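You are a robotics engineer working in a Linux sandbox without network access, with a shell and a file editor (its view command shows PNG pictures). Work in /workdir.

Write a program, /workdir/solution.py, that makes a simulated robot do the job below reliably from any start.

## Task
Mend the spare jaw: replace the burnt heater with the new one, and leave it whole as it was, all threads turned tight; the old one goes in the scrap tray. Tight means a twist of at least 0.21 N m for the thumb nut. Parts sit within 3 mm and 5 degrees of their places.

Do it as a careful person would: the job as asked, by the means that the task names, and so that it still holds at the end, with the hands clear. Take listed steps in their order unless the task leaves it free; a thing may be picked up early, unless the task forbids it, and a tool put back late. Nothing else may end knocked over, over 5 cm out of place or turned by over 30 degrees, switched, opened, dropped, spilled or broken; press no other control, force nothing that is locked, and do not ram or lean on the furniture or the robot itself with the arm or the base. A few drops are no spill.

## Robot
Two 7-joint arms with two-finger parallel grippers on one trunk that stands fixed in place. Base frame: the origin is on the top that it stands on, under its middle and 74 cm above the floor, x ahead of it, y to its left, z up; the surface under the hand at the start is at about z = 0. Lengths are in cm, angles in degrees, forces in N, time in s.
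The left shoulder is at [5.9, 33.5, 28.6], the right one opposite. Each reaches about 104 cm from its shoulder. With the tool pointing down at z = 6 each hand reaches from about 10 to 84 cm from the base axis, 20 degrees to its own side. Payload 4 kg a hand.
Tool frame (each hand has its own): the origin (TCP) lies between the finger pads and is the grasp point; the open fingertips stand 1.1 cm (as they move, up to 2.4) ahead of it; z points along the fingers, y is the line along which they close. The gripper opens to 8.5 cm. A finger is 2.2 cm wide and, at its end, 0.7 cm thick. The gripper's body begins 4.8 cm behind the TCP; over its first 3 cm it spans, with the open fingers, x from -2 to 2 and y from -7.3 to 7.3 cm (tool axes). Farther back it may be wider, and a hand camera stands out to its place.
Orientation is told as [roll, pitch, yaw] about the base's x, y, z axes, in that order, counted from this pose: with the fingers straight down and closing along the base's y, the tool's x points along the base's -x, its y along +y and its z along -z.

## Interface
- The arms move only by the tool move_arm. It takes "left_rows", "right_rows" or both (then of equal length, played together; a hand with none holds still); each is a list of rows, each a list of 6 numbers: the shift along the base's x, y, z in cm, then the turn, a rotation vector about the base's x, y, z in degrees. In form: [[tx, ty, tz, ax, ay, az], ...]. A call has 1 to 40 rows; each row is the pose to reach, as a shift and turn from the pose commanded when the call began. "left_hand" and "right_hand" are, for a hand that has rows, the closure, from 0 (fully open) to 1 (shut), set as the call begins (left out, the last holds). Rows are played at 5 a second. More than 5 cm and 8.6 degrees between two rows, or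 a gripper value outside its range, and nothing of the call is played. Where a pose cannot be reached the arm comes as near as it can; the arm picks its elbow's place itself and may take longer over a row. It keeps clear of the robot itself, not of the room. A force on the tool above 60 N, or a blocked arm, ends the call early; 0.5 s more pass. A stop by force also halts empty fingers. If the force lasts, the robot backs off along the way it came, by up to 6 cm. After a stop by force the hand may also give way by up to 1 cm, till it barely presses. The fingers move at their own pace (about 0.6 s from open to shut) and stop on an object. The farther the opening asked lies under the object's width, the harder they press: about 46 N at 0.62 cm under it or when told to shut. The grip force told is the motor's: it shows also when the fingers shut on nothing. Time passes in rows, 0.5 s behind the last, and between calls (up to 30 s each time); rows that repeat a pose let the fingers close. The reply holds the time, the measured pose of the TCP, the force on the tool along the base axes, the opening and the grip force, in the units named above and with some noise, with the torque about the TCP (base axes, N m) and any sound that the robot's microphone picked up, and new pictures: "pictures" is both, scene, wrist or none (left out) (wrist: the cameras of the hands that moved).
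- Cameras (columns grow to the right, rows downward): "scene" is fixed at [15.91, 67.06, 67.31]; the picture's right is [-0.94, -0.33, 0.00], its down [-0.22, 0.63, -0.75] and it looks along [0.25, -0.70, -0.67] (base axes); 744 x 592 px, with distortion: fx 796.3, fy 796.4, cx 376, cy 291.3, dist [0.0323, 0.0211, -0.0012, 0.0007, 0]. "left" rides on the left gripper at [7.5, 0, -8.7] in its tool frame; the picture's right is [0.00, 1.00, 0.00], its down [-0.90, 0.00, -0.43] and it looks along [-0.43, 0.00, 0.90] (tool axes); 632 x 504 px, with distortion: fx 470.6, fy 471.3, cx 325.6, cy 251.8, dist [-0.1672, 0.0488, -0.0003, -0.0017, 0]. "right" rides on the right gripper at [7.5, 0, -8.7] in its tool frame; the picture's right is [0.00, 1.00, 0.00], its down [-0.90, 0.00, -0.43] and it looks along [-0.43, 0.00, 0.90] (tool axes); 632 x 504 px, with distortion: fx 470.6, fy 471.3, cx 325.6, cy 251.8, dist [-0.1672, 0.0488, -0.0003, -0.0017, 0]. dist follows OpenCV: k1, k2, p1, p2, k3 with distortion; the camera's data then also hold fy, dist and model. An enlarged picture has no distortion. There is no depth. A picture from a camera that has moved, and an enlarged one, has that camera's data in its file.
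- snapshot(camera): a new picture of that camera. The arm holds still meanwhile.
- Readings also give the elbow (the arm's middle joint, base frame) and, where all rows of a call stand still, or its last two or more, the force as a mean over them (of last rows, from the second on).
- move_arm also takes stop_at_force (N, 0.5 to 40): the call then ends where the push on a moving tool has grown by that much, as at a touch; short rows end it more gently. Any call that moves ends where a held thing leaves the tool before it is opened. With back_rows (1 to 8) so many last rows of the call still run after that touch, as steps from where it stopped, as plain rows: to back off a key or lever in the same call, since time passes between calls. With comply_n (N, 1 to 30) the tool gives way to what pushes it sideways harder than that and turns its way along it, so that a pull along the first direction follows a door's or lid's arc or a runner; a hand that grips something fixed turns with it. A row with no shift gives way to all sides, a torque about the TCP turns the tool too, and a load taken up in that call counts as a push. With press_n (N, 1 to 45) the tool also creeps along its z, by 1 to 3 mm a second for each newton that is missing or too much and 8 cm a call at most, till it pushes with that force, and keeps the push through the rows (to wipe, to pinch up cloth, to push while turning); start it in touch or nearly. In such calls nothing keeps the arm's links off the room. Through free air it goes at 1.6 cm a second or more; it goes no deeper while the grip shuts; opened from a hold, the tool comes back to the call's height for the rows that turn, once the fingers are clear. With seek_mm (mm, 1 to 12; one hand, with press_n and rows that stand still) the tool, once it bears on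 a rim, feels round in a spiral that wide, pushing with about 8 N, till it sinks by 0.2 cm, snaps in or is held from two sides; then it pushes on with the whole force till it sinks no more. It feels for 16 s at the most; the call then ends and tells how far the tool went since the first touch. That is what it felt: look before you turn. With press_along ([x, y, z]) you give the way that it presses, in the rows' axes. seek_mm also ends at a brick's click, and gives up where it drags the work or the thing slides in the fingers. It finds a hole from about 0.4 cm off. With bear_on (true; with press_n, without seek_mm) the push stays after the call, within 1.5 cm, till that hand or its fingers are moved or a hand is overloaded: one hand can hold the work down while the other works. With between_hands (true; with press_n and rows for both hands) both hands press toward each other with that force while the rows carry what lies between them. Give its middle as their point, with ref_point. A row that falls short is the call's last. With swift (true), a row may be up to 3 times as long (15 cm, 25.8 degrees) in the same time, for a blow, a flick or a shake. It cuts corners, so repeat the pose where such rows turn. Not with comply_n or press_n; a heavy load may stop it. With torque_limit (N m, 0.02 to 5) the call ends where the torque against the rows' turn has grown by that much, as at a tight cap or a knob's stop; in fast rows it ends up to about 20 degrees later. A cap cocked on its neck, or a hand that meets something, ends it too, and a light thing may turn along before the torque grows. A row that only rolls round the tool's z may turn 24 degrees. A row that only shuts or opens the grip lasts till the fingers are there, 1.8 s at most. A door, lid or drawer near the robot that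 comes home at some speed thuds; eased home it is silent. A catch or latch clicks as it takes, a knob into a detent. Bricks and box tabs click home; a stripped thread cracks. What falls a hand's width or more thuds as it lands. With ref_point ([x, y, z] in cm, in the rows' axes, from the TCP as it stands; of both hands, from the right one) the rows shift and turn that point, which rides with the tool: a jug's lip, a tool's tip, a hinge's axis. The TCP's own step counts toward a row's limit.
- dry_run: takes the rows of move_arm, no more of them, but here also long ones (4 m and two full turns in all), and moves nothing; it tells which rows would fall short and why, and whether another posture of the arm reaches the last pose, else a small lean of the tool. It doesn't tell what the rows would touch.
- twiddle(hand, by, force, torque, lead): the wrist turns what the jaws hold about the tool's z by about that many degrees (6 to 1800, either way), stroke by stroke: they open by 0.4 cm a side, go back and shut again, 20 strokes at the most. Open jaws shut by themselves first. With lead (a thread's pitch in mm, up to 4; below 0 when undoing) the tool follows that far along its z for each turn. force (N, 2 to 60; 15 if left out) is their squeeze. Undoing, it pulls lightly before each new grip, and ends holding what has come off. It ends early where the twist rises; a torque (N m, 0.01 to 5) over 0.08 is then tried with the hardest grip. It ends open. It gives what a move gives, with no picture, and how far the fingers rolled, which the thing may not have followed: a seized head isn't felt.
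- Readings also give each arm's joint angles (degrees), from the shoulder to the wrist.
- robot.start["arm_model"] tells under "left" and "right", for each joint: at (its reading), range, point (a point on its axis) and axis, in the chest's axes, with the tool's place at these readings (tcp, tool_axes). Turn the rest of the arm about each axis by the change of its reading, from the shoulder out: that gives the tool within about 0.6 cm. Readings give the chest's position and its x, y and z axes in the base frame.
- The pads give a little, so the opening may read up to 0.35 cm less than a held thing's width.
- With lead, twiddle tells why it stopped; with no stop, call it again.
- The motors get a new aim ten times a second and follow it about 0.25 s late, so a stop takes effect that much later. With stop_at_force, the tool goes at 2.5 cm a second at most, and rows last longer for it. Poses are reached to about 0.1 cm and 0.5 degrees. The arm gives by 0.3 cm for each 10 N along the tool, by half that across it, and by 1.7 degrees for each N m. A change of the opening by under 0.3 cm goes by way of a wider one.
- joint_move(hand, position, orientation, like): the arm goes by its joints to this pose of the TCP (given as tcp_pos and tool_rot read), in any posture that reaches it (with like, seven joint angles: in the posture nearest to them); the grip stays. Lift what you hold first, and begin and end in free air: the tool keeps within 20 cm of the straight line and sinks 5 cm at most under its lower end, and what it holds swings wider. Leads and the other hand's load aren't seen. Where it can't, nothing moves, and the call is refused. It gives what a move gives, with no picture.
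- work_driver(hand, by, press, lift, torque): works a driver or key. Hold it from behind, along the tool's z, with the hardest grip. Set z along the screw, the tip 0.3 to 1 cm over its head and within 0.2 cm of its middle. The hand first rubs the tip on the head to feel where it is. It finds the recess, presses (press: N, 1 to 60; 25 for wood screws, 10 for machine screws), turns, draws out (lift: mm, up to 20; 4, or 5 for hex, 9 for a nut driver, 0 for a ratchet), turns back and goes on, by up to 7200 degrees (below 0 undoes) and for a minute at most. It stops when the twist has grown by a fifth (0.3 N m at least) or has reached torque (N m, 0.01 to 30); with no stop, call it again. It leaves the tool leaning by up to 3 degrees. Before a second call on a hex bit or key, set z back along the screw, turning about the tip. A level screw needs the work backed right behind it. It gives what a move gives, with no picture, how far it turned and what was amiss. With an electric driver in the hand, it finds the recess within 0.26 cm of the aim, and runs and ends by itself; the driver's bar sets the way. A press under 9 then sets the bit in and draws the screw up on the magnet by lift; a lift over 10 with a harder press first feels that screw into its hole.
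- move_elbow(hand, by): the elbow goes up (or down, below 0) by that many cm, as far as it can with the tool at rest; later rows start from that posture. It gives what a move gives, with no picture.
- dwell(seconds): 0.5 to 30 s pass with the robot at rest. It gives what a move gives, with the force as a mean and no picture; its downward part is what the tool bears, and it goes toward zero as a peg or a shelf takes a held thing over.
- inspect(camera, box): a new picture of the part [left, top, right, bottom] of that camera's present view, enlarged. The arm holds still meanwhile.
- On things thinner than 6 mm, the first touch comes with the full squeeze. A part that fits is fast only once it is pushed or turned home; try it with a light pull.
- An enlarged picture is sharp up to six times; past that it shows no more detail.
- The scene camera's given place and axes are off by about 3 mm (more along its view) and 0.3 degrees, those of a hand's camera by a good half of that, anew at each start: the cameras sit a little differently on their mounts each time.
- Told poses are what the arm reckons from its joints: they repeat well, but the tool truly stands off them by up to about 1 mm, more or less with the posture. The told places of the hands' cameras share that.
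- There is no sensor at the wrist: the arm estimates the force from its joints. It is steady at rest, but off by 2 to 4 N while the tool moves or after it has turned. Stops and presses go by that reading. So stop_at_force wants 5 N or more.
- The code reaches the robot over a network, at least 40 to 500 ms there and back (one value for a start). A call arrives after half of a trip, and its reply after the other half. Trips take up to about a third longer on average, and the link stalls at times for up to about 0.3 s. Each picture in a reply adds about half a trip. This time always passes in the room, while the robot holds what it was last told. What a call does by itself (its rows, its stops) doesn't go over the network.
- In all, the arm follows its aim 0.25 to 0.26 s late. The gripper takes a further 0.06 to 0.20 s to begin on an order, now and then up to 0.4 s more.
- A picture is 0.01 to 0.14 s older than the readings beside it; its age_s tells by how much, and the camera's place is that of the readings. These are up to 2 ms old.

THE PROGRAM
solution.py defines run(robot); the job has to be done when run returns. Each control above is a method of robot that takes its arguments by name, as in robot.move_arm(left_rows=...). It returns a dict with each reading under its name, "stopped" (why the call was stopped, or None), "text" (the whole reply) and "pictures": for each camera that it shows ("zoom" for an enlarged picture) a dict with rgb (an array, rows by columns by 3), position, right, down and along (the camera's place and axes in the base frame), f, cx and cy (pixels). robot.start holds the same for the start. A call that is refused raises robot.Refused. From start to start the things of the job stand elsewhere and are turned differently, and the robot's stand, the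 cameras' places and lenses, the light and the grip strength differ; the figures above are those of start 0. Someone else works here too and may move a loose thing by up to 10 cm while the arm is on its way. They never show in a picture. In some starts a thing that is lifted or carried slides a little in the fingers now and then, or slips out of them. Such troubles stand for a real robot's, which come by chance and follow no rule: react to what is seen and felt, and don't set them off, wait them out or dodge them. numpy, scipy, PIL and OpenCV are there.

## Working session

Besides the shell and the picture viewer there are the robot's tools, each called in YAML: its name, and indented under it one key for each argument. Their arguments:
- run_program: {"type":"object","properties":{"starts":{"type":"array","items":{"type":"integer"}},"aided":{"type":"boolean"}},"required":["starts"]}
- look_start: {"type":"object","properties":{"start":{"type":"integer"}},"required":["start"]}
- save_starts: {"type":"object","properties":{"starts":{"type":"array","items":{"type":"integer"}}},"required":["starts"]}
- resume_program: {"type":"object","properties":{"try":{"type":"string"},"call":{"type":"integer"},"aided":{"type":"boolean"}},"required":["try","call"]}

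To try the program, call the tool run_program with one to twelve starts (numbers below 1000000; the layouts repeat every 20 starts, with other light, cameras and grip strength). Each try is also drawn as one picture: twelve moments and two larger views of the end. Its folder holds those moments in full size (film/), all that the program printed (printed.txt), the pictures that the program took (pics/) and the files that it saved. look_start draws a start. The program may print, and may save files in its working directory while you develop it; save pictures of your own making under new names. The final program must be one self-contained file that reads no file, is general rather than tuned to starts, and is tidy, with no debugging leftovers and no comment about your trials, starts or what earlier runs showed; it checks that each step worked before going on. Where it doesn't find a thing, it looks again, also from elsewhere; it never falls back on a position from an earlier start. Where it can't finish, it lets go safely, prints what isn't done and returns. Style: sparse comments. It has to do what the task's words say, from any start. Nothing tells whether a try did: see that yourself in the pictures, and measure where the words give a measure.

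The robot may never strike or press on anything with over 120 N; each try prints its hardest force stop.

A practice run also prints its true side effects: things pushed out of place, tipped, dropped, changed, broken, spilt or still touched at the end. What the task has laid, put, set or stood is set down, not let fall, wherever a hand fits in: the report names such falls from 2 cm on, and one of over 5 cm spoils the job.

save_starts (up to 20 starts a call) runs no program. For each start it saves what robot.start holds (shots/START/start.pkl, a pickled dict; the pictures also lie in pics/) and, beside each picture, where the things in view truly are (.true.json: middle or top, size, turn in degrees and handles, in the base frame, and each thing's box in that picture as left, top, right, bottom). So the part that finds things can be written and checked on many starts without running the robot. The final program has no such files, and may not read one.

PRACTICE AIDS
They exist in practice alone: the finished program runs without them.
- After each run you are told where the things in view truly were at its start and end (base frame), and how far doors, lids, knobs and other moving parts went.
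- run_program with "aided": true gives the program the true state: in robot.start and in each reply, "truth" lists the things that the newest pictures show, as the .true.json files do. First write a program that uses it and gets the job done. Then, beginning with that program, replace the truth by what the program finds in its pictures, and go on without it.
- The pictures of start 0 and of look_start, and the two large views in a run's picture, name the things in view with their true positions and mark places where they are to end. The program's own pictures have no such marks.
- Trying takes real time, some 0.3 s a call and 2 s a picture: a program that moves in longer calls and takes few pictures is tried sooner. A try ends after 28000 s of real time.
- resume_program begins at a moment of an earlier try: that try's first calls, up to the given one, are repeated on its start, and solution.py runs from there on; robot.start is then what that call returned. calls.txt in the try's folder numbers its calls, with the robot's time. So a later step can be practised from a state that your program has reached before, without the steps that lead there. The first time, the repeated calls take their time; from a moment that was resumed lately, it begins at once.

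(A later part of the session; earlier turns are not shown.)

```bash
cd /workdir; python3 -c "
import json,pickle
from PIL import Image
for s in range(20):
    t=json.load(open(f'shots/{s}/pics/000_scene.true.json'))
    d=pickle.load(open(f'shots/{s}/start.pkl','rb'))
    print(s, d['left_tcp_pos'], d['right_tcp_pos'], d['pictures']['scene']['position'], d['pictures']['scene']['along'])
    for x in (t if isinstance(t,list) else t.get('things',t)): print('   ',x)
for k in range(5):
    im=Image.new('RGB',(744*2,592*2))
    for i in range(4):
        im.paste(Image.open(f'shots/{k*4+i}/pics/000_scene.png'),((i%2)*744,(i//2)*592))
    im.save(f'pics/m{k}.png')
" | cut -c1-220
```

```text
0 [43.47, 14.87, 34.28] [49.17, -23.05, 28.59] [15.91 67.06 67.31] [ 0.2456 -0.7049 -0.6654]
    {'name': 'new heater', 'centre': [27.7, 23.2, 0.8], 'size': [9.0, 1.6, 1.6], 'yaw': 152.0, 'tilt': 0, 'foot_top_z': [0.0, 1.6], 'box': [367, 453, 443, 528]}
    {'name': 'crimp bar', 'centre': [31.5, -5.0, 5.0], 'size': [15.0, 3.0, 2.0], 'yaw': -90.0, 'tilt': 0, 'foot_top_z': [4.0, 6.0], 'box': [415, 228, 473, 322]}
    {'name': 'spacer sleeve', 'centre': [31.5, 1.2, 6.6], 'size': [2.1, 2.1, 1.6], 'yaw': -90.0, 'tilt': 0, 'foot_top_z': [5.8, 7.4], 'box': [422, 291, 442, 306]}
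    {'name': 'spacer sleeve', 'centre': [31.5, -11.2, 6.6], 'size': [2.1, 2.1, 1.6], 'yaw': -90.0, 'tilt': 0, 'foot_top_z': [5.8, 7.4], 'box': [450, 227, 469, 242]}
    {'name': 'thumb nut', 'centre': [31.5, 1.2, 8.2], 'size': [2.8, 2.8, 1.6], 'yaw': -90.0, 'tilt': 0, 'foot_top_z': [7.4, 9.0], 'box': [419, 270, 446, 295]}
    {'name': 'thumb nut', 'centre': [31.5, -11.2, 8.2], 'size': [2.8, 2.8, 1.6], 'yaw': -90.0, 'tilt': 0, 'foot_top_z': [7.4, 9.0], 'box': [448, 209, 473, 231]}
    {'name': 'scrap', 'top': [31.5, -30.0, 0.5], 'size': [15.2, 10.2], 'yaw': -90.0}
    {'name': 'leaflet', 'centre': [60.8, -8.4, 13.3], 'size': [42.0, 19.3, 26.5], 'yaw': -101.0, 'tilt': 0, 'foot_top_z': [0.0, 26.5], 'box': [37, 17, 381, 362]}
    {'name': 'scrap tray', 'centre': [31.5, -30.0, 1.5], 'size': [16.0, 11.0, 3.0], 'yaw': -90.0, 'tilt': 0, 'foot_top_z': [0.0, 3.0], 'box': [439, 143, 538, 231]}
1 [45.18, 30.25, 36.35] [37.14, -6.02, 30.35] [-26.54 -40.07  80.12] [ 0.5123  0.548  -0.6612]
    {'name': 'new heater', 'centre': [18.2, 18.8, 0.8], 'size': [9.0, 1.6, 1.6], 'yaw': 85.0, 'tilt': 0, 'foot_top_z': [0.0, 1.6], 'box': [300, 337, 343, 383]}
    {'name': 'crimp bar', 'centre': [26.5, 5.0, 5.0], 'size': [15.0, 3.0, 2.0], 'yaw': -90.0, 'tilt': 0, 'foot_top_z': [4.0, 6.0], 'box': [383, 331, 475, 403]}
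    {'name': 'spacer sleeve', 'centre': [26.5, 11.2, 6.6], 'size': [2.1, 2.1, 1.6], 'yaw': -90.0, 'tilt': 0, 'foot_top_z': [5.8, 7.4], 'box': [389, 330, 405, 341]}
    {'name': 'spacer sleeve', 'centre': [26.5, -1.2, 6.6], 'size': [2.1, 2.1, 1.6], 'yaw': -90.0, 'tilt': 0, 'foot_top_z': [5.8, 7.4], 'box': [453, 377, 469, 389]}
    {'name': 'thumb nut', 'centre': [26.5, 11.2, 8.2], 'size': [2.8, 2.8, 1.6], 'yaw': -90.0, 'tilt': 0, 'foot_top_z': [7.4, 9.0], 'box': [387, 313, 408, 332]}
    {'name': 'thumb nut', 'centre': [26.5, -1.2, 8.2], 'size': [2.8, 2.8, 1.6], 'yaw': -90.0, 'tilt': 0, 'foot_top_z': [7.4, 9.0], 'box': [451, 359, 474, 381]}
    {'name': 'scrap', 'top': [26.5, -20.0, 0.5], 'size': [15.2, 10.2], 'yaw': -90.0}
    {'name': 'leaflet', 'centre': [47.9, 14.5, 13.3], 'size': [42.0, 19.3, 26.5], 'yaw': -104.0, 'tilt': 0, 'foot_top_z': [0.0, 26.5], 'box': [364, 83, 613, 393]}
    {'name': 'scrap tray', 'centre': [26.5, -20.0, 1.5], 'size': [16.0, 11.0, 3.0], 'yaw': -90.0, 'tilt': 0, 'foot_top_z': [0.0, 3.0], 'box': [494, 423, 653, 533]}
2 [41.07, 20.77, 30.86] [41.22, -20.4, 38.14] [-5.28 25.93 84.56] [ 0.3827 -0.4236 -0.821 ]
    {'name': 'new heater', 'centre': [32.3, 16.9, 0.8], 'size': [9.0, 1.6, 1.6], 'yaw': -34.0, 'tilt': 0, 'foot_top_z': [0.0, 1.6], 'box': [207, 413, 227, 481]}
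    {'name': 'crimp bar', 'centre': [31.5, 0.0, 5.0], 'size': [15.0, 3.0, 2.0], 'yaw': -90.0, 'tilt': 0, 'foot_top_z': [4.0, 6.0], 'box': [260, 319, 352, 400]}
    {'name': 'spacer sleeve', 'centre': [31.5, 6.2, 6.6], 'size': [2.1, 2.1, 1.6], 'yaw': -90.0, 'tilt': 0, 'foot_top_z': [5.8, 7.4], 'box': [267, 377, 283, 388]}
    {'name': 'spacer sleeve', 'centre': [31.5, -6.2, 6.6], 'size': [2.1, 2.1, 1.6], 'yaw': -90.0, 'tilt': 0, 'foot_top_z': [5.8, 7.4], 'box': [331, 321, 346, 330]}
    {'name': 'thumb nut', 'centre': [31.5, 6.2, 8.2], 'size': [2.8, 2.8, 1.6], 'yaw': -90.0, 'tilt': 0, 'foot_top_z': [7.4, 9.0], 'box': [260, 359, 283, 383]}
    {'name': 'thumb nut', 'centre': [31.5, -6.2, 8.2], 'size': [2.8, 2.8, 1.6], 'yaw': -90.0, 'tilt': 0, 'foot_top_z': [7.4, 9.0], 'box': [327, 303, 348, 324]}
    {'name': 'scrap', 'top': [31.5, -25.0, 0.5], 'size': [15.2, 10.2], 'yaw': -90.0}
    {'name': 'leaflet', 'centre': [58.2, -12.6, 13.3], 'size': [42.0, 19.3, 26.5], 'yaw': -89.0, 'tilt': 0, 'foot_top_z': [0.0, 26.5], 'box': [66, 25, 378, 339]}
    {'name': 'scrap tray', 'centre': [31.5, -25.0, 1.5], 'size': [16.0, 11.0, 3.0], 'yaw': -90.0, 'tilt': 0, 'foot_top_z': [0.0, 3.0], 'box': [365, 215, 478, 317]}
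3 [33.01, 18.07, 37.51] [44.97, -9.77, 29.62] [ 7.07 66.55 46.35] [ 0.3912 -0.8329 -0.3915]
    {'name': 'new heater', 'centre': [42.7, 19.9, 0.8], 'size': [9.0, 1.6, 1.6], 'yaw': 160.0, 'tilt': 0, 'foot_top_z': [0.0, 1.6], 'box': [206, 472, 278, 537]}
    {'name': 'crimp bar', 'centre': [31.5, 5.0, 5.0], 'size': [15.0, 3.0, 2.0], 'yaw': -90.0, 'tilt': 0, 'foot_top_z': [4.0, 6.0], 'box': [370, 372, 456, 465]}
    {'name': 'spacer sleeve', 'centre': [31.5, 11.2, 6.6], 'size': [2.1, 2.1, 1.6], 'yaw': -90.0, 'tilt': 0, 'foot_top_z': [5.8, 7.4], 'box': [379, 423, 403, 444]}
    {'name': 'spacer sleeve', 'centre': [31.5, -1.2, 6.6], 'size': [2.1, 2.1, 1.6], 'yaw': -90.0, 'tilt': 0, 'foot_top_z': [5.8, 7.4], 'box': [428, 364, 449, 383]}
    {'name': 'thumb nut', 'centre': [31.5, 11.2, 8.2], 'size': [2.8, 2.8, 1.6], 'yaw': -90.0, 'tilt': 0, 'foot_top_z': [7.4, 9.0], 'box': [375, 399, 407, 428]}
    {'name': 'thumb nut', 'centre': [31.5, -1.2, 8.2], 'size': [2.8, 2.8, 1.6], 'yaw': -90.0, 'tilt': 0, 'foot_top_z': [7.4, 9.0], 'box': [424, 345, 453, 369]}
    {'name': 'scrap', 'top': [31.5, -20.0, 0.5], 'size': [15.2, 10.2], 'yaw': -90.0}
    {'name': 'leaflet', 'centre': [61.2, -3.6, 13.3], 'size': [42.0, 19.3, 26.5], 'yaw': -84.0, 'tilt': 0, 'foot_top_z': [0.0, 26.5], 'box': [35, 119, 355, 470]}
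    {'name': 'scrap tray', 'centre': [31.5, -20.0, 1.5], 'size': [16.0, 11.0, 3.0], 'yaw': -90.0, 'tilt': 0, 'foot_top_z': [0.0, 3.0], 'box': [431, 304, 545, 387]}
4 [43.98, 13.36, 29.62] [47.43, -26.52, 32.29] [112.48 -41.32  69.06] [-0.6373  0.4315 -0.6384]
    {'name': 'new heater', 'centre': [45.1, 5.6, 0.8], 'size': [9.0, 1.6, 1.6], 'yaw': -19.0, 'tilt': 0, 'foot_top_z': [0.0, 1.6], 'box': [367, 273, 394, 322]}
    {'name': 'crimp bar', 'centre': [55.0, -3.5, 5.0], 'size': [15.0, 3.0, 2.0], 'yaw': 0.0, 'tilt': 0, 'foot_top_z': [4.0, 6.0], 'box': [324, 302, 410, 386]}
    {'name': 'spacer sleeve', 'centre': [48.8, -3.5, 6.6], 'size': [2.1, 2.1, 1.6], 'yaw': 0.0, 'tilt': 0, 'foot_top_z': [5.8, 7.4], 'box': [330, 299, 347, 313]}
    {'name': 'spacer sleeve', 'centre': [61.2, -3.5, 6.6], 'size': [2.1, 2.1, 1.6], 'yaw': 0.0, 'tilt': 0, 'foot_top_z': [5.8, 7.4], 'box': [384, 356, 403, 370]}
    {'name': 'thumb nut', 'centre': [48.8, -3.5, 8.2], 'size': [2.8, 2.8, 1.6], 'yaw': 0.0, 'tilt': 0, 'foot_top_z': [7.4, 9.0], 'box': [326, 281, 350, 302]}
    {'name': 'thumb nut', 'centre': [61.2, -3.5, 8.2], 'size': [2.8, 2.8, 1.6], 'yaw': 0.0, 'tilt': 0, 'foot_top_z': [7.4, 9.0], 'box': [381, 336, 407, 359]}
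    {'name': 'scrap', 'top': [80.0, -3.5, 0.5], 'size': [15.2, 10.2], 'yaw': 0.0}
    {'name': 'leaflet', 'centre': [68.4, 21.3, 13.3], 'size': [42.0, 19.3, 26.5], 'yaw': -2.0, 'tilt': 0, 'foot_top_z': [0.0, 26.5], 'box': [427, 94, 762, 500]}
5 [42.35, 17.87, 30.88] [47.29, -26.61, 30.78] [-38.86  37.59  71.39] [ 0.627  -0.463  -0.6265]
    {'name': 'new heater', 'centre': [3.8, 9.8, 0.8], 'size': [9.0, 1.6, 1.6], 'yaw': 139.0, 'tilt': 0, 'foot_top_z': [0.0, 1.6], 'box': [340, 456, 362, 529]}
    {'name': 'crimp bar', 'centre': [21.5, 0.0, 5.0], 'size': [15.0, 3.0, 2.0], 'yaw': -90.0, 'tilt': 0, 'foot_top_z': [4.0, 6.0], 'box': [282, 321, 387, 382]}
    {'name': 'spacer sleeve', 'centre': [21.5, 6.2, 6.6], 'size': [2.1, 2.1, 1.6], 'yaw': -90.0, 'tilt': 0, 'foot_top_z': [5.8, 7.4], 'box': [288, 354, 305, 367]}
    {'name': 'spacer sleeve', 'centre': [21.5, -6.2, 6.6], 'size': [2.1, 2.1, 1.6], 'yaw': -90.0, 'tilt': 0, 'foot_top_z': [5.8, 7.4], 'box': [365, 318, 381, 330]}
    {'name': 'thumb nut', 'centre': [21.5, 6.2, 8.2], 'size': [2.8, 2.8, 1.6], 'yaw': -90.0, 'tilt': 0, 'foot_top_z': [7.4, 9.0], 'box': [283, 336, 306, 358]}
    {'name': 'thumb nut', 'centre': [21.5, -6.2, 8.2], 'size': [2.8, 2.8, 1.6], 'yaw': -90.0, 'tilt': 0, 'foot_top_z': [7.4, 9.0], 'box': [362, 300, 383, 321]}
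    {'name': 'scrap', 'top': [21.5, -25.0, 0.5], 'size': [15.2, 10.2], 'yaw': -90.0}
    {'name': 'leaflet', 'centre': [48.6, 3.3, 13.3], 'size': [42.0, 19.3, 26.5], 'yaw': -87.0, 'tilt': 0, 'foot_top_z': [0.0, 26.5], 'box': [42, 83, 365, 368]}
    {'name': 'scrap tray', 'centre': [21.5, -25.0, 1.5], 'size': [16.0, 11.0, 3.0], 'yaw': -90.0, 'tilt': 0, 'foot_top_z': [0.0, 3.0], 'box': [410, 258, 532, 343]}
6 [46.0, 36.04, 34.8] [44.57, -11.43, 28.49] [-15.94 -26.18  89.29] [ 0.4858  0.3725 -0.7907]
    {'name': 'new heater', 'centre': [33.3, 22.7, 0.8], 'size': [9.0, 1.6, 1.6], 'yaw': -70.0, 'tilt': 0, 'foot_top_z': [0.0, 1.6], 'box': [300, 279, 351, 303]}
    {'name': 'crimp bar', 'centre': [26.5, 5.0, 5.0], 'size': [15.0, 3.0, 2.0], 'yaw': -90.0, 'tilt': 0, 'foot_top_z': [4.0, 6.0], 'box': [339, 328, 428, 391]}
    {'name': 'spacer sleeve', 'centre': [26.5, 11.2, 6.6], 'size': [2.1, 2.1, 1.6], 'yaw': -90.0, 'tilt': 0, 'foot_top_z': [5.8, 7.4], 'box': [344, 331, 358, 339]}
    {'name': 'spacer sleeve', 'centre': [26.5, -1.2, 6.6], 'size': [2.1, 2.1, 1.6], 'yaw': -90.0, 'tilt': 0, 'foot_top_z': [5.8, 7.4], 'box': [408, 372, 423, 381]}
    {'name': 'thumb nut', 'centre': [26.5, 11.2, 8.2], 'size': [2.8, 2.8, 1.6], 'yaw': -90.0, 'tilt': 0, 'foot_top_z': [7.4, 9.0], 'box': [341, 313, 360, 333]}
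    {'name': 'thumb nut', 'centre': [26.5, -1.2, 8.2], 'size': [2.8, 2.8, 1.6], 'yaw': -90.0, 'tilt': 0, 'foot_top_z': [7.4, 9.0], 'box': [405, 354, 426, 376]}
    {'name': 'scrap', 'top': [26.5, -20.0, 0.5], 'size': [15.2, 10.2], 'yaw': -90.0}
    {'name': 'leaflet', 'centre': [56.2, 10.9, 13.3], 'size': [42.0, 19.3, 26.5], 'yaw': -97.0, 'tilt': 0, 'foot_top_z': [0.0, 26.5], 'box': [337, 63, 586, 341]}
    {'name': 'scrap tray', 'centre': [26.5, -20.0, 1.5], 'size': [16.0, 11.0, 3.0], 'yaw': -90.0, 'tilt': 0, 'foot_top_z': [0.0, 3.0], 'box': [454, 398, 589, 523]}
7 [43.11, 16.04, 28.18] [49.71, -34.96, 29.8] [-63.89 120.36 160.78] [ 0.4674 -0.5831 -0.6645]
    {'name': 'new heater', 'centre': [24.2, 20.2, 0.8], 'size': [9.0, 1.6, 1.6], 'yaw': 47.0, 'tilt': 0, 'foot_top_z': [0.0, 1.6], 'box': [333, 413, 347, 422]}
    {'name': 'crimp bar', 'centre': [31.5, -5.0, 5.0], 'size': [15.0, 3.0, 2.0], 'yaw': -90.0, 'tilt': 0, 'foot_top_z': [4.0, 6.0], 'box': [367, 322, 409, 358]}
    {'name': 'spacer sleeve', 'centre': [31.5, 1.2, 6.6], 'size': [2.1, 2.1, 1.6], 'yaw': -90.0, 'tilt': 0, 'foot_top_z': [5.8, 7.4], 'box': [370, 345, 378, 351]}
    {'name': 'spacer sleeve', 'centre': [31.5, -11.2, 6.6], 'size': [2.1, 2.1, 1.6], 'yaw': -90.0, 'tilt': 0, 'foot_top_z': [5.8, 7.4], 'box': [398, 321, 406, 327]}
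    {'name': 'thumb nut', 'centre': [31.5, 1.2, 8.2], 'size': [2.8, 2.8, 1.6], 'yaw': -90.0, 'tilt': 0, 'foot_top_z': [7.4, 9.0], 'box': [369, 336, 380, 347]}
    {'name': 'thumb nut', 'centre': [31.5, -11.2, 8.2], 'size': [2.8, 2.8, 1.6], 'yaw': -90.0, 'tilt': 0, 'foot_top_z': [7.4, 9.0], 'box': [397, 312, 408, 322]}
    {'name': 'scrap', 'top': [31.5, -30.0, 0.5], 'size': [15.2, 10.2], 'yaw': -90.0}
    {'name': 'leaflet', 'centre': [54.4, 7.8, 13.3], 'size': [42.0, 19.3, 26.5], 'yaw': -92.0, 'tilt': 0, 'foot_top_z': [0.0, 26.5], 'box': [216, 224, 371, 398]}
    {'name': 'scrap tray', 'centre': [31.5, -30.0, 1.5], 'size': [16.0, 11.0, 3.0], 'yaw': -90.0, 'tilt': 0, 'foot_top_z': [0.0, 3.0], 'box': [410, 277, 469, 325]}
8 [43.52, 14.8, 35.64] [41.6, -19.64, 37.22] [23.99 62.59 75.71] [ 0.2224 -0.6619 -0.7159]
    {'name': 'new heater', 'centre': [26.9, 21.6, 0.8], 'size': [9.0, 1.6, 1.6], 'yaw': -87.0, 'tilt': 0, 'foot_top_z': [0.0, 1.6], 'box': [448, 454, 476, 530]}
    {'name': 'crimp bar', 'centre': [31.5, 0.0, 5.0], 'size': [15.0, 3.0, 2.0], 'yaw': -90.0, 'tilt': 0, 'foot_top_z': [4.0, 6.0], 'box': [444, 286, 492, 377]}
    {'name': 'spacer sleeve', 'centre': [31.5, 6.2, 6.6], 'size': [2.1, 2.1, 1.6], 'yaw': -90.0, 'tilt': 0, 'foot_top_z': [5.8, 7.4], 'box': [451, 353, 468, 365]}
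    {'name': 'spacer sleeve', 'centre': [31.5, -6.2, 6.6], 'size': [2.1, 2.1, 1.6], 'yaw': -90.0, 'tilt': 0, 'foot_top_z': [5.8, 7.4], 'box': [472, 288, 488, 299]}
    {'name': 'thumb nut', 'centre': [31.5, 6.2, 8.2], 'size': [2.8, 2.8, 1.6], 'yaw': -90.0, 'tilt': 0, 'foot_top_z': [7.4, 9.0], 'box': [449, 334, 473, 357]}
    {'name': 'thumb nut', 'centre': [31.5, -6.2, 8.2], 'size': [2.8, 2.8, 1.6], 'yaw': -90.0, 'tilt': 0, 'foot_top_z': [7.4, 9.0], 'box': [470, 271, 492, 291]}
    {'name': 'scrap', 'top': [31.5, -25.0, 0.5], 'size': [15.2, 10.2], 'yaw': -90.0}
    {'name': 'leaflet', 'centre': [61.2, 8.2, 13.3], 'size': [42.0, 19.3, 26.5], 'yaw': -103.0, 'tilt': 0, 'foot_top_z': [0.0, 26.5], 'box': [42, 116, 384, 488]}
    {'name': 'scrap tray', 'centre': [31.5, -25.0, 1.5], 'size': [16.0, 11.0, 3.0], 'yaw': -90.0, 'tilt': 0, 'foot_top_z': [0.0, 3.0], 'box': [458, 194, 544, 279]}
9 [47.95, 25.53, 31.49] [42.17, -18.38, 28.24] [-25.1   48.04  61.26] [ 0.604  -0.6294 -0.4889]
    {'name': 'crimp bar', 'centre': [31.5, 0.0, 5.0], 'size': [15.0, 3.0, 2.0], 'yaw': -90.0, 'tilt': 0, 'foot_top_z': [4.0, 6.0], 'box': [248, 368, 364, 445]}
    {'name': 'spacer sleeve', 'centre': [31.5, 6.2, 6.6], 'size': [2.1, 2.1, 1.6], 'yaw': -90.0, 'tilt': 0, 'foot_top_z': [5.8, 7.4], 'box': [255, 409, 276, 426]}
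    {'name': 'spacer sleeve', 'centre': [31.5, -6.2, 6.6], 'size': [2.1, 2.1, 1.6], 'yaw': -90.0, 'tilt': 0, 'foot_top_z': [5.8, 7.4], 'box': [338, 362, 356, 377]}
    {'name': 'thumb nut', 'centre': [31.5, 6.2, 8.2], 'size': [2.8, 2.8, 1.6], 'yaw': -90.0, 'tilt': 0, 'foot_top_z': [7.4, 9.0], 'box': [250, 388, 278, 413]}
    {'name': 'thumb nut', 'centre': [31.5, -6.2, 8.2], 'size': [2.8, 2.8, 1.6], 'yaw': -90.0, 'tilt': 0, 'foot_top_z': [7.4, 9.0], 'box': [333, 343, 360, 366]}
    {'name': 'scrap', 'top': [31.5, -25.0, 0.5], 'size': [15.2, 10.2], 'yaw': -90.0}
    {'name': 'leaflet', 'centre': [55.8, -5.0, 13.3], 'size': [42.0, 19.3, 26.5], 'yaw': -84.0, 'tilt': 0, 'foot_top_z': [0.0, 26.5], 'box': [59, 113, 367, 434]}
    {'name': 'scrap tray', 'centre': [31.5, -25.0, 1.5], 'size': [16.0, 11.0, 3.0], 'yaw': -90.0, 'tilt': 0, 'foot_top_z': [0.0, 3.0], 'box': [378, 299, 511, 389]}
10 [41.61, 35.07, 33.16] [45.64, -6.25, 37.06] [-12.2   54.74  82.71] [ 0.4338 -0.5241 -0.7329]
    {'name': 'crimp bar', 'centre': [26.5, 10.0, 5.0], 'size': [15.0, 3.0, 2.0], 'yaw': -90.0, 'tilt': 0, 'foot_top_z': [4.0, 6.0], 'box': [325, 318, 409, 390]}
    {'name': 'spacer sleeve', 'centre': [26.5, 16.2, 6.6], 'size': [2.1, 2.1, 1.6], 'yaw': -90.0, 'tilt': 0, 'foot_top_z': [5.8, 7.4], 'box': [331, 372, 347, 382]}
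    {'name': 'spacer sleeve', 'centre': [26.5, 3.8, 6.6], 'size': [2.1, 2.1, 1.6], 'yaw': -90.0, 'tilt': 0, 'foot_top_z': [5.8, 7.4], 'box': [388, 319, 403, 329]}
    {'name': 'thumb nut', 'centre': [26.5, 16.2, 8.2], 'size': [2.8, 2.8, 1.6], 'yaw': -90.0, 'tilt': 0, 'foot_top_z': [7.4, 9.0], 'box': [328, 354, 350, 376]}
    {'name': 'thumb nut', 'centre': [26.5, 3.8, 8.2], 'size': [2.8, 2.8, 1.6], 'yaw': -90.0, 'tilt': 0, 'foot_top_z': [7.4, 9.0], 'box': [386, 301, 406, 322]}
    {'name': 'scrap', 'top': [26.5, -15.0, 0.5], 'size': [15.2, 10.2], 'yaw': -90.0}
    {'name': 'leaflet', 'centre': [53.8, -0.1, 13.3], 'size': [42.0, 19.3, 26.5], 'yaw': -87.0, 'tilt': 0, 'foot_top_z': [0.0, 26.5], 'box': [141, 52, 402, 358]}
    {'name': 'scrap tray', 'centre': [26.5, -15.0, 1.5], 'size': [16.0, 11.0, 3.0], 'yaw': -90.0, 'tilt': 0, 'foot_top_z': [0.0, 3.0], 'box': [411, 229, 519, 320]}
11 [40.62, 21.66, 27.44] [36.15, -10.42, 37.97] [-33.1  -44.13  83.89] [ 0.4677  0.5569 -0.6864]
    {'name': 'new heater', 'centre': [4.9, 18.5, 0.8], 'size': [9.0, 1.6, 1.6], 'yaw': 89.0, 'tilt': 0, 'foot_top_z': [0.0, 1.6], 'box': [278, 342, 316, 389]}
    {'name': 'crimp bar', 'centre': [26.5, 5.0, 5.0], 'size': [15.0, 3.0, 2.0], 'yaw': -90.0, 'tilt': 0, 'foot_top_z': [4.0, 6.0], 'box': [427, 298, 515, 367]}
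    {'name': 'spacer sleeve', 'centre': [26.5, 11.2, 6.6], 'size': [2.1, 2.1, 1.6], 'yaw': -90.0, 'tilt': 0, 'foot_top_z': [5.8, 7.4], 'box': [433, 295, 449, 307]}
    {'name': 'spacer sleeve', 'centre': [26.5, -1.2, 6.6], 'size': [2.1, 2.1, 1.6], 'yaw': -90.0, 'tilt': 0, 'foot_top_z': [5.8, 7.4], 'box': [493, 341, 511, 354]}
    {'name': 'thumb nut', 'centre': [26.5, 11.2, 8.2], 'size': [2.8, 2.8, 1.6], 'yaw': -90.0, 'tilt': 0, 'foot_top_z': [7.4, 9.0], 'box': [432, 280, 452, 299]}
    {'name': 'thumb nut', 'centre': [26.5, -1.2, 8.2], 'size': [2.8, 2.8, 1.6], 'yaw': -90.0, 'tilt': 0, 'foot_top_z': [7.4, 9.0], 'box': [492, 325, 515, 345]}
    {'name': 'scrap', 'top': [26.5, -20.0, 0.5], 'size': [15.2, 10.2], 'yaw': -90.0}
    {'name': 'leaflet', 'centre': [52.3, 8.0, 13.3], 'size': [42.0, 19.3, 26.5], 'yaw': -99.0, 'tilt': 0, 'foot_top_z': [0.0, 26.5], 'box': [444, 63, 739, 370]}
    {'name': 'scrap tray', 'centre': [26.5, -20.0, 1.5], 'size': [16.0, 11.0, 3.0], 'yaw': -90.0, 'tilt': 0, 'foot_top_z': [0.0, 3.0], 'box': [530, 389, 652, 488]}
12 [42.49, 33.93, 38.07] [44.67, -11.15, 32.13] [-13.86  36.47  88.68] [ 0.4559 -0.352  -0.8175]
    {'name': 'new heater', 'centre': [23.8, 24.6, 0.8], 'size': [9.0, 1.6, 1.6], 'yaw': -90.0, 'tilt': 0, 'foot_top_z': [0.0, 1.6], 'box': [261, 397, 317, 438]}
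    {'name': 'crimp bar', 'centre': [26.5, 5.0, 5.0], 'size': [15.0, 3.0, 2.0], 'yaw': -90.0, 'tilt': 0, 'foot_top_z': [4.0, 6.0], 'box': [337, 299, 422, 360]}
    {'name': 'spacer sleeve', 'centre': [26.5, 11.2, 6.6], 'size': [2.1, 2.1, 1.6], 'yaw': -90.0, 'tilt': 0, 'foot_top_z': [5.8, 7.4], 'box': [342, 343, 356, 350]}
    {'name': 'spacer sleeve', 'centre': [26.5, -1.2, 6.6], 'size': [2.1, 2.1, 1.6], 'yaw': -90.0, 'tilt': 0, 'foot_top_z': [5.8, 7.4], 'box': [403, 301, 417, 309]}
    {'name': 'thumb nut', 'centre': [26.5, 11.2, 8.2], 'size': [2.8, 2.8, 1.6], 'yaw': -90.0, 'tilt': 0, 'foot_top_z': [7.4, 9.0], 'box': [338, 325, 358, 345]}
    {'name': 'thumb nut', 'centre': [26.5, -1.2, 8.2], 'size': [2.8, 2.8, 1.6], 'yaw': -90.0, 'tilt': 0, 'foot_top_z': [7.4, 9.0], 'box': [401, 285, 420, 304]}
    {'name': 'scrap', 'top': [26.5, -20.0, 0.5], 'size': [15.2, 10.2], 'yaw': -90.0}
    {'name': 'leaflet', 'centre': [57.0, 9.2, 13.3], 'size': [42.0, 19.3, 26.5], 'yaw': -83.0, 'tilt': 0, 'foot_top_z': [0.0, 26.5], 'box': [89, 53, 378, 341]}
    {'name': 'scrap tray', 'centre': [26.5, -20.0, 1.5], 'size': [16.0, 11.0, 3.0], 'yaw': -90.0, 'tilt': 0, 'foot_top_z': [0.0, 3.0], 'box': [437, 220, 543, 308]}
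13 [43.42, 15.07, 32.86] [47.14, -27.08, 33.43] [-21.64  23.08  84.55] [ 0.5592 -0.3206 -0.7646]
    {'name': 'new heater', 'centre': [12.2, 3.1, 0.8], 'size': [9.0, 1.6, 1.6], 'yaw': 156.0, 'tilt': 0, 'foot_top_z': [0.0, 1.6], 'box': [373, 441, 392, 511]}
    {'name': 'crimp bar', 'centre': [26.5, 0.0, 5.0], 'size': [15.0, 3.0, 2.0], 'yaw': -90.0, 'tilt': 0, 'foot_top_z': [4.0, 6.0], 'box': [297, 340, 403, 402]}
    {'name': 'spacer sleeve', 'centre': [26.5, 6.2, 6.6], 'size': [2.1, 2.1, 1.6], 'yaw': -90.0, 'tilt': 0, 'foot_top_z': [5.8, 7.4], 'box': [302, 379, 319, 390]}
    {'name': 'spacer sleeve', 'centre': [26.5, -6.2, 6.6], 'size': [2.1, 2.1, 1.6], 'yaw': -90.0, 'tilt': 0, 'foot_top_z': [5.8, 7.4], 'box': [382, 343, 397, 353]}
    {'name': 'thumb nut', 'centre': [26.5, 6.2, 8.2], 'size': [2.8, 2.8, 1.6], 'yaw': -90.0, 'tilt': 0, 'foot_top_z': [7.4, 9.0], 'box': [297, 360, 320, 384]}
    {'name': 'thumb nut', 'centre': [26.5, -6.2, 8.2], 'size': [2.8, 2.8, 1.6], 'yaw': -90.0, 'tilt': 0, 'foot_top_z': [7.4, 9.0], 'box': [379, 324, 401, 345]}
    {'name': 'scrap', 'top': [26.5, -25.0, 0.5], 'size': [15.2, 10.2], 'yaw': -90.0}
    {'name': 'leaflet', 'centre': [54.0, -7.9, 13.3], 'size': [42.0, 19.3, 26.5], 'yaw': -71.0, 'tilt': 0, 'foot_top_z': [0.0, 26.5], 'box': [157, 44, 437, 353]}
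    {'name': 'scrap tray', 'centre': [26.5, -25.0, 1.5], 'size': [16.0, 11.0, 3.0], 'yaw': -90.0, 'tilt': 0, 'foot_top_z': [0.0, 3.0], 'box': [433, 267, 558, 364]}
14 [41.37, 20.1, 31.76] [43.06, -16.15, 34.91] [100.15 -52.4   69.63] [-0.5338  0.5585 -0.6349]
    {'name': 'new heater', 'centre': [31.2, 4.6, 0.8], 'size': [9.0, 1.6, 1.6], 'yaw': 96.0, 'tilt': 0, 'foot_top_z': [0.0, 1.6], 'box': [288, 253, 336, 292]}
    {'name': 'crimp bar', 'centre': [55.0, -3.5, 5.0], 'size': [15.0, 3.0, 2.0], 'yaw': 0.0, 'tilt': 0, 'foot_top_z': [4.0, 6.0], 'box': [341, 322, 446, 399]}
    {'name': 'spacer sleeve', 'centre': [48.8, -3.5, 6.6], 'size': [2.1, 2.1, 1.6], 'yaw': 0.0, 'tilt': 0, 'foot_top_z': [5.8, 7.4], 'box': [347, 321, 365, 333]}
    {'name': 'spacer sleeve', 'centre': [61.2, -3.5, 6.6], 'size': [2.1, 2.1, 1.6], 'yaw': 0.0, 'tilt': 0, 'foot_top_z': [5.8, 7.4], 'box': [420, 369, 439, 383]}
    {'name': 'thumb nut', 'centre': [48.8, -3.5, 8.2], 'size': [2.8, 2.8, 1.6], 'yaw': 0.0, 'tilt': 0, 'foot_top_z': [7.4, 9.0], 'box': [344, 301, 368, 323]}
    {'name': 'thumb nut', 'centre': [61.2, -3.5, 8.2], 'size': [2.8, 2.8, 1.6], 'yaw': 0.0, 'tilt': 0, 'foot_top_z': [7.4, 9.0], 'box': [417, 349, 443, 372]}
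    {'name': 'scrap', 'top': [80.0, -3.5, 0.5], 'size': [15.2, 10.2], 'yaw': 0.0}
    {'name': 'leaflet', 'centre': [67.1, 24.0, 13.3], 'size': [42.0, 19.3, 26.5], 'yaw': -14.0, 'tilt': 0, 'foot_top_z': [0.0, 26.5], 'box': [445, 81, 762, 458]}
15 [43.74, 14.37, 28.88] [48.62, -24.34, 27.62] [-24.35  31.3   75.12] [ 0.5798 -0.4258 -0.6947]
    {'name': 'new heater', 'centre': [13.2, 4.4, 0.8], 'size': [9.0, 1.6, 1.6], 'yaw': 118.0, 'tilt': 0, 'foot_top_z': [0.0, 1.6], 'box': [342, 452, 392, 529]}
    {'name': 'crimp bar', 'centre': [26.5, 0.0, 5.0], 'size': [15.0, 3.0, 2.0], 'yaw': -90.0, 'tilt': 0, 'foot_top_z': [4.0, 6.0], 'box': [269, 336, 391, 414]}
    {'name': 'spacer sleeve', 'centre': [26.5, 6.2, 6.6], 'size': [2.1, 2.1, 1.6], 'yaw': -90.0, 'tilt': 0, 'foot_top_z': [5.8, 7.4], 'box': [276, 384, 296, 398]}
    {'name': 'spacer sleeve', 'centre': [26.5, -6.2, 6.6], 'size': [2.1, 2.1, 1.6], 'yaw': -90.0, 'tilt': 0, 'foot_top_z': [5.8, 7.4], 'box': [365, 336, 383, 349]}
    {'name': 'thumb nut', 'centre': [26.5, 6.2, 8.2], 'size': [2.8, 2.8, 1.6], 'yaw': -90.0, 'tilt': 0, 'foot_top_z': [7.4, 9.0], 'box': [270, 362, 298, 389]}
    {'name': 'thumb nut', 'centre': [26.5, -6.2, 8.2], 'size': [2.8, 2.8, 1.6], 'yaw': -90.0, 'tilt': 0, 'foot_top_z': [7.4, 9.0], 'box': [362, 315, 387, 340]}
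    {'name': 'scrap', 'top': [26.5, -25.0, 0.5], 'size': [15.2, 10.2], 'yaw': -90.0}
    {'name': 'leaflet', 'centre': [48.1, 6.1, 13.3], 'size': [42.0, 19.3, 26.5], 'yaw': -75.0, 'tilt': 0, 'foot_top_z': [0.0, 26.5], 'box': [-9, 60, 361, 456]}
    {'name': 'scrap tray', 'centre': [26.5, -25.0, 1.5], 'size': [16.0, 11.0, 3.0], 'yaw': -90.0, 'tilt': 0, 'foot_top_z': [0.0, 3.0], 'box': [418, 252, 559, 359]}
16 [43.12, 15.95, 29.4] [43.83, -13.93, 34.54] [-10.14  37.7   85.77] [ 0.3758 -0.4382 -0.8165]
    {'name': 'new heater', 'centre': [22.4, 23.5, 0.8], 'size': [9.0, 1.6, 1.6], 'yaw': 107.0, 'tilt': 0, 'foot_top_z': [0.0, 1.6], 'box': [247, 425, 290, 486]}
    {'name': 'crimp bar', 'centre': [31.5, 0.0, 5.0], 'size': [15.0, 3.0, 2.0], 'yaw': -90.0, 'tilt': 0, 'foot_top_z': [4.0, 6.0], 'box': [292, 268, 373, 339]}
    {'name': 'spacer sleeve', 'centre': [31.5, 6.2, 6.6], 'size': [2.1, 2.1, 1.6], 'yaw': -90.0, 'tilt': 0, 'foot_top_z': [5.8, 7.4], 'box': [298, 319, 313, 328]}
    {'name': 'spacer sleeve', 'centre': [31.5, -6.2, 6.6], 'size': [2.1, 2.1, 1.6], 'yaw': -90.0, 'tilt': 0, 'foot_top_z': [5.8, 7.4], 'box': [353, 268, 367, 277]}
    {'name': 'thumb nut', 'centre': [31.5, 6.2, 8.2], 'size': [2.8, 2.8, 1.6], 'yaw': -90.0, 'tilt': 0, 'foot_top_z': [7.4, 9.0], 'box': [293, 302, 315, 322]}
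    {'name': 'thumb nut', 'centre': [31.5, -6.2, 8.2], 'size': [2.8, 2.8, 1.6], 'yaw': -90.0, 'tilt': 0, 'foot_top_z': [7.4, 9.0], 'box': [350, 252, 369, 272]}
    {'name': 'scrap', 'top': [31.5, -25.0, 0.5], 'size': [15.2, 10.2], 'yaw': -90.0}
    {'name': 'leaflet', 'centre': [57.1, -7.8, 13.3], 'size': [42.0, 19.3, 26.5], 'yaw': -89.0, 'tilt': 0, 'foot_top_z': [0.0, 26.5], 'box': [124, 25, 375, 314]}
    {'name': 'scrap tray', 'centre': [31.5, -25.0, 1.5], 'size': [16.0, 11.0, 3.0], 'yaw': -90.0, 'tilt': 0, 'foot_top_z': [0.0, 3.0], 'box': [379, 180, 481, 268]}
17 [45.8, 4.59, 37.69] [34.97, -29.85, 35.18] [-35.67 -51.25  71.81] [ 0.5954  0.546  -0.5894]
    {'name': 'new heater', 'centre': [20.7, 22.9, 0.8], 'size': [9.0, 1.6, 1.6], 'yaw': 26.0, 'tilt': 0, 'foot_top_z': [0.0, 1.6], 'box': [260, 290, 290, 331]}
    {'name': 'crimp bar', 'centre': [21.5, -10.0, 5.0], 'size': [15.0, 3.0, 2.0], 'yaw': -90.0, 'tilt': 0, 'foot_top_z': [4.0, 6.0], 'box': [386, 352, 484, 419]}
    {'name': 'spacer sleeve', 'centre': [21.5, -3.8, 6.6], 'size': [2.1, 2.1, 1.6], 'yaw': -90.0, 'tilt': 0, 'foot_top_z': [5.8, 7.4], 'box': [392, 349, 407, 362]}
    {'name': 'spacer sleeve', 'centre': [21.5, -16.2, 6.6], 'size': [2.1, 2.1, 1.6], 'yaw': -90.0, 'tilt': 0, 'foot_top_z': [5.8, 7.4], 'box': [462, 391, 479, 404]}
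    {'name': 'thumb nut', 'centre': [21.5, -3.8, 8.2], 'size': [2.8, 2.8, 1.6], 'yaw': -90.0, 'tilt': 0, 'foot_top_z': [7.4, 9.0], 'box': [389, 333, 410, 353]}
    {'name': 'thumb nut', 'centre': [21.5, -16.2, 8.2], 'size': [2.8, 2.8, 1.6], 'yaw': -90.0, 'tilt': 0, 'foot_top_z': [7.4, 9.0], 'box': [460, 373, 483, 395]}
    {'name': 'scrap', 'top': [21.5, -35.0, 0.5], 'size': [15.2, 10.2], 'yaw': -90.0}
    {'name': 'leaflet', 'centre': [47.5, -19.3, 13.3], 'size': [42.0, 19.3, 26.5], 'yaw': -109.0, 'tilt': 0, 'foot_top_z': [0.0, 26.5], 'box': [456, 132, 740, 463]}
    {'name': 'scrap tray', 'centre': [21.5, -35.0, 1.5], 'size': [16.0, 11.0, 3.0], 'yaw': -90.0, 'tilt': 0, 'foot_top_z': [0.0, 3.0], 'box': [565, 448, 680, 575]}
18 [36.68, 8.44, 33.03] [42.02, -18.62, 36.29] [-29.48  39.88  75.07] [ 0.5387 -0.5226 -0.6608]
    {'name': 'new heater', 'centre': [21.9, 27.0, 0.8], 'size': [9.0, 1.6, 1.6], 'yaw': -29.0, 'tilt': 0, 'foot_top_z': [0.0, 1.6]}
    {'name': 'crimp bar', 'centre': [26.5, -5.0, 5.0], 'size': [15.0, 3.0, 2.0], 'yaw': -90.0, 'tilt': 0, 'foot_top_z': [4.0, 6.0], 'box': [280, 303, 373, 368]}
    {'name': 'spacer sleeve', 'centre': [26.5, 1.2, 6.6], 'size': [2.1, 2.1, 1.6], 'yaw': -90.0, 'tilt': 0, 'foot_top_z': [5.8, 7.4], 'box': [286, 342, 302, 354]}
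    {'name': 'spacer sleeve', 'centre': [26.5, -11.2, 6.6], 'size': [2.1, 2.1, 1.6], 'yaw': -90.0, 'tilt': 0, 'foot_top_z': [5.8, 7.4], 'box': [351, 300, 367, 312]}
    {'name': 'thumb nut', 'centre': [26.5, 1.2, 8.2], 'size': [2.8, 2.8, 1.6], 'yaw': -90.0, 'tilt': 0, 'foot_top_z': [7.4, 9.0], 'box': [282, 325, 304, 345]}
    {'name': 'thumb nut', 'centre': [26.5, -11.2, 8.2], 'size': [2.8, 2.8, 1.6], 'yaw': -90.0, 'tilt': 0, 'foot_top_z': [7.4, 9.0], 'box': [349, 284, 369, 303]}
    {'name': 'scrap', 'top': [26.5, -30.0, 0.5], 'size': [15.2, 10.2], 'yaw': -90.0}
    {'name': 'leaflet', 'centre': [48.4, 0.1, 13.3], 'size': [42.0, 19.3, 26.5], 'yaw': -89.0, 'tilt': 0, 'foot_top_z': [0.0, 26.5], 'box': [82, 95, 351, 404]}
    {'name': 'scrap tray', 'centre': [26.5, -30.0, 1.5], 'size': [16.0, 11.0, 3.0], 'yaw': -90.0, 'tilt': 0, 'foot_top_z': [0.0, 3.0], 'box': [387, 234, 497, 316]}
19 [40.22, 22.32, 31.33] [44.16, -12.86, 34.16] [-16.33  34.08  81.71] [ 0.469  -0.3971 -0.7889]
    {'name': 'new heater', 'centre': [22.6, 22.8, 0.8], 'size': [9.0, 1.6, 1.6], 'yaw': -3.0, 'tilt': 0, 'foot_top_z': [0.0, 1.6], 'box': [231, 416, 275, 475]}
    {'name': 'crimp bar', 'centre': [31.5, 0.0, 5.0], 'size': [15.0, 3.0, 2.0], 'yaw': -90.0, 'tilt': 0, 'foot_top_z': [4.0, 6.0], 'box': [295, 273, 384, 336]}
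    {'name': 'spacer sleeve', 'centre': [31.5, 6.2, 6.6], 'size': [2.1, 2.1, 1.6], 'yaw': -90.0, 'tilt': 0, 'foot_top_z': [5.8, 7.4], 'box': [300, 315, 315, 325]}
    {'name': 'spacer sleeve', 'centre': [31.5, -6.2, 6.6], 'size': [2.1, 2.1, 1.6], 'yaw': -90.0, 'tilt': 0, 'foot_top_z': [5.8, 7.4], 'box': [365, 273, 379, 282]}
    {'name': 'thumb nut', 'centre': [31.5, 6.2, 8.2], 'size': [2.8, 2.8, 1.6], 'yaw': -90.0, 'tilt': 0, 'foot_top_z': [7.4, 9.0], 'box': [296, 298, 317, 318]}
    {'name': 'thumb nut', 'centre': [31.5, -6.2, 8.2], 'size': [2.8, 2.8, 1.6], 'yaw': -90.0, 'tilt': 0, 'foot_top_z': [7.4, 9.0], 'box': [362, 257, 382, 276]}
    {'name': 'scrap', 'top': [31.5, -25.0, 0.5], 'size': [15.2, 10.2], 'yaw': -90.0}
    {'name': 'leaflet', 'centre': [57.0, -1.3, 13.3], 'size': [42.0, 19.3, 26.5], 'yaw': -90.0, 'tilt': 0, 'foot_top_z': [0.0, 26.5], 'box': [105, 37, 383, 322]}
    {'name': 'scrap tray', 'centre': [31.5, -25.0, 1.5], 'size': [16.0, 11.0, 3.0], 'yaw': -90.0, 'tilt': 0, 'foot_top_z': [0.0, 3.0], 'box': [401, 197, 509, 284]}
```

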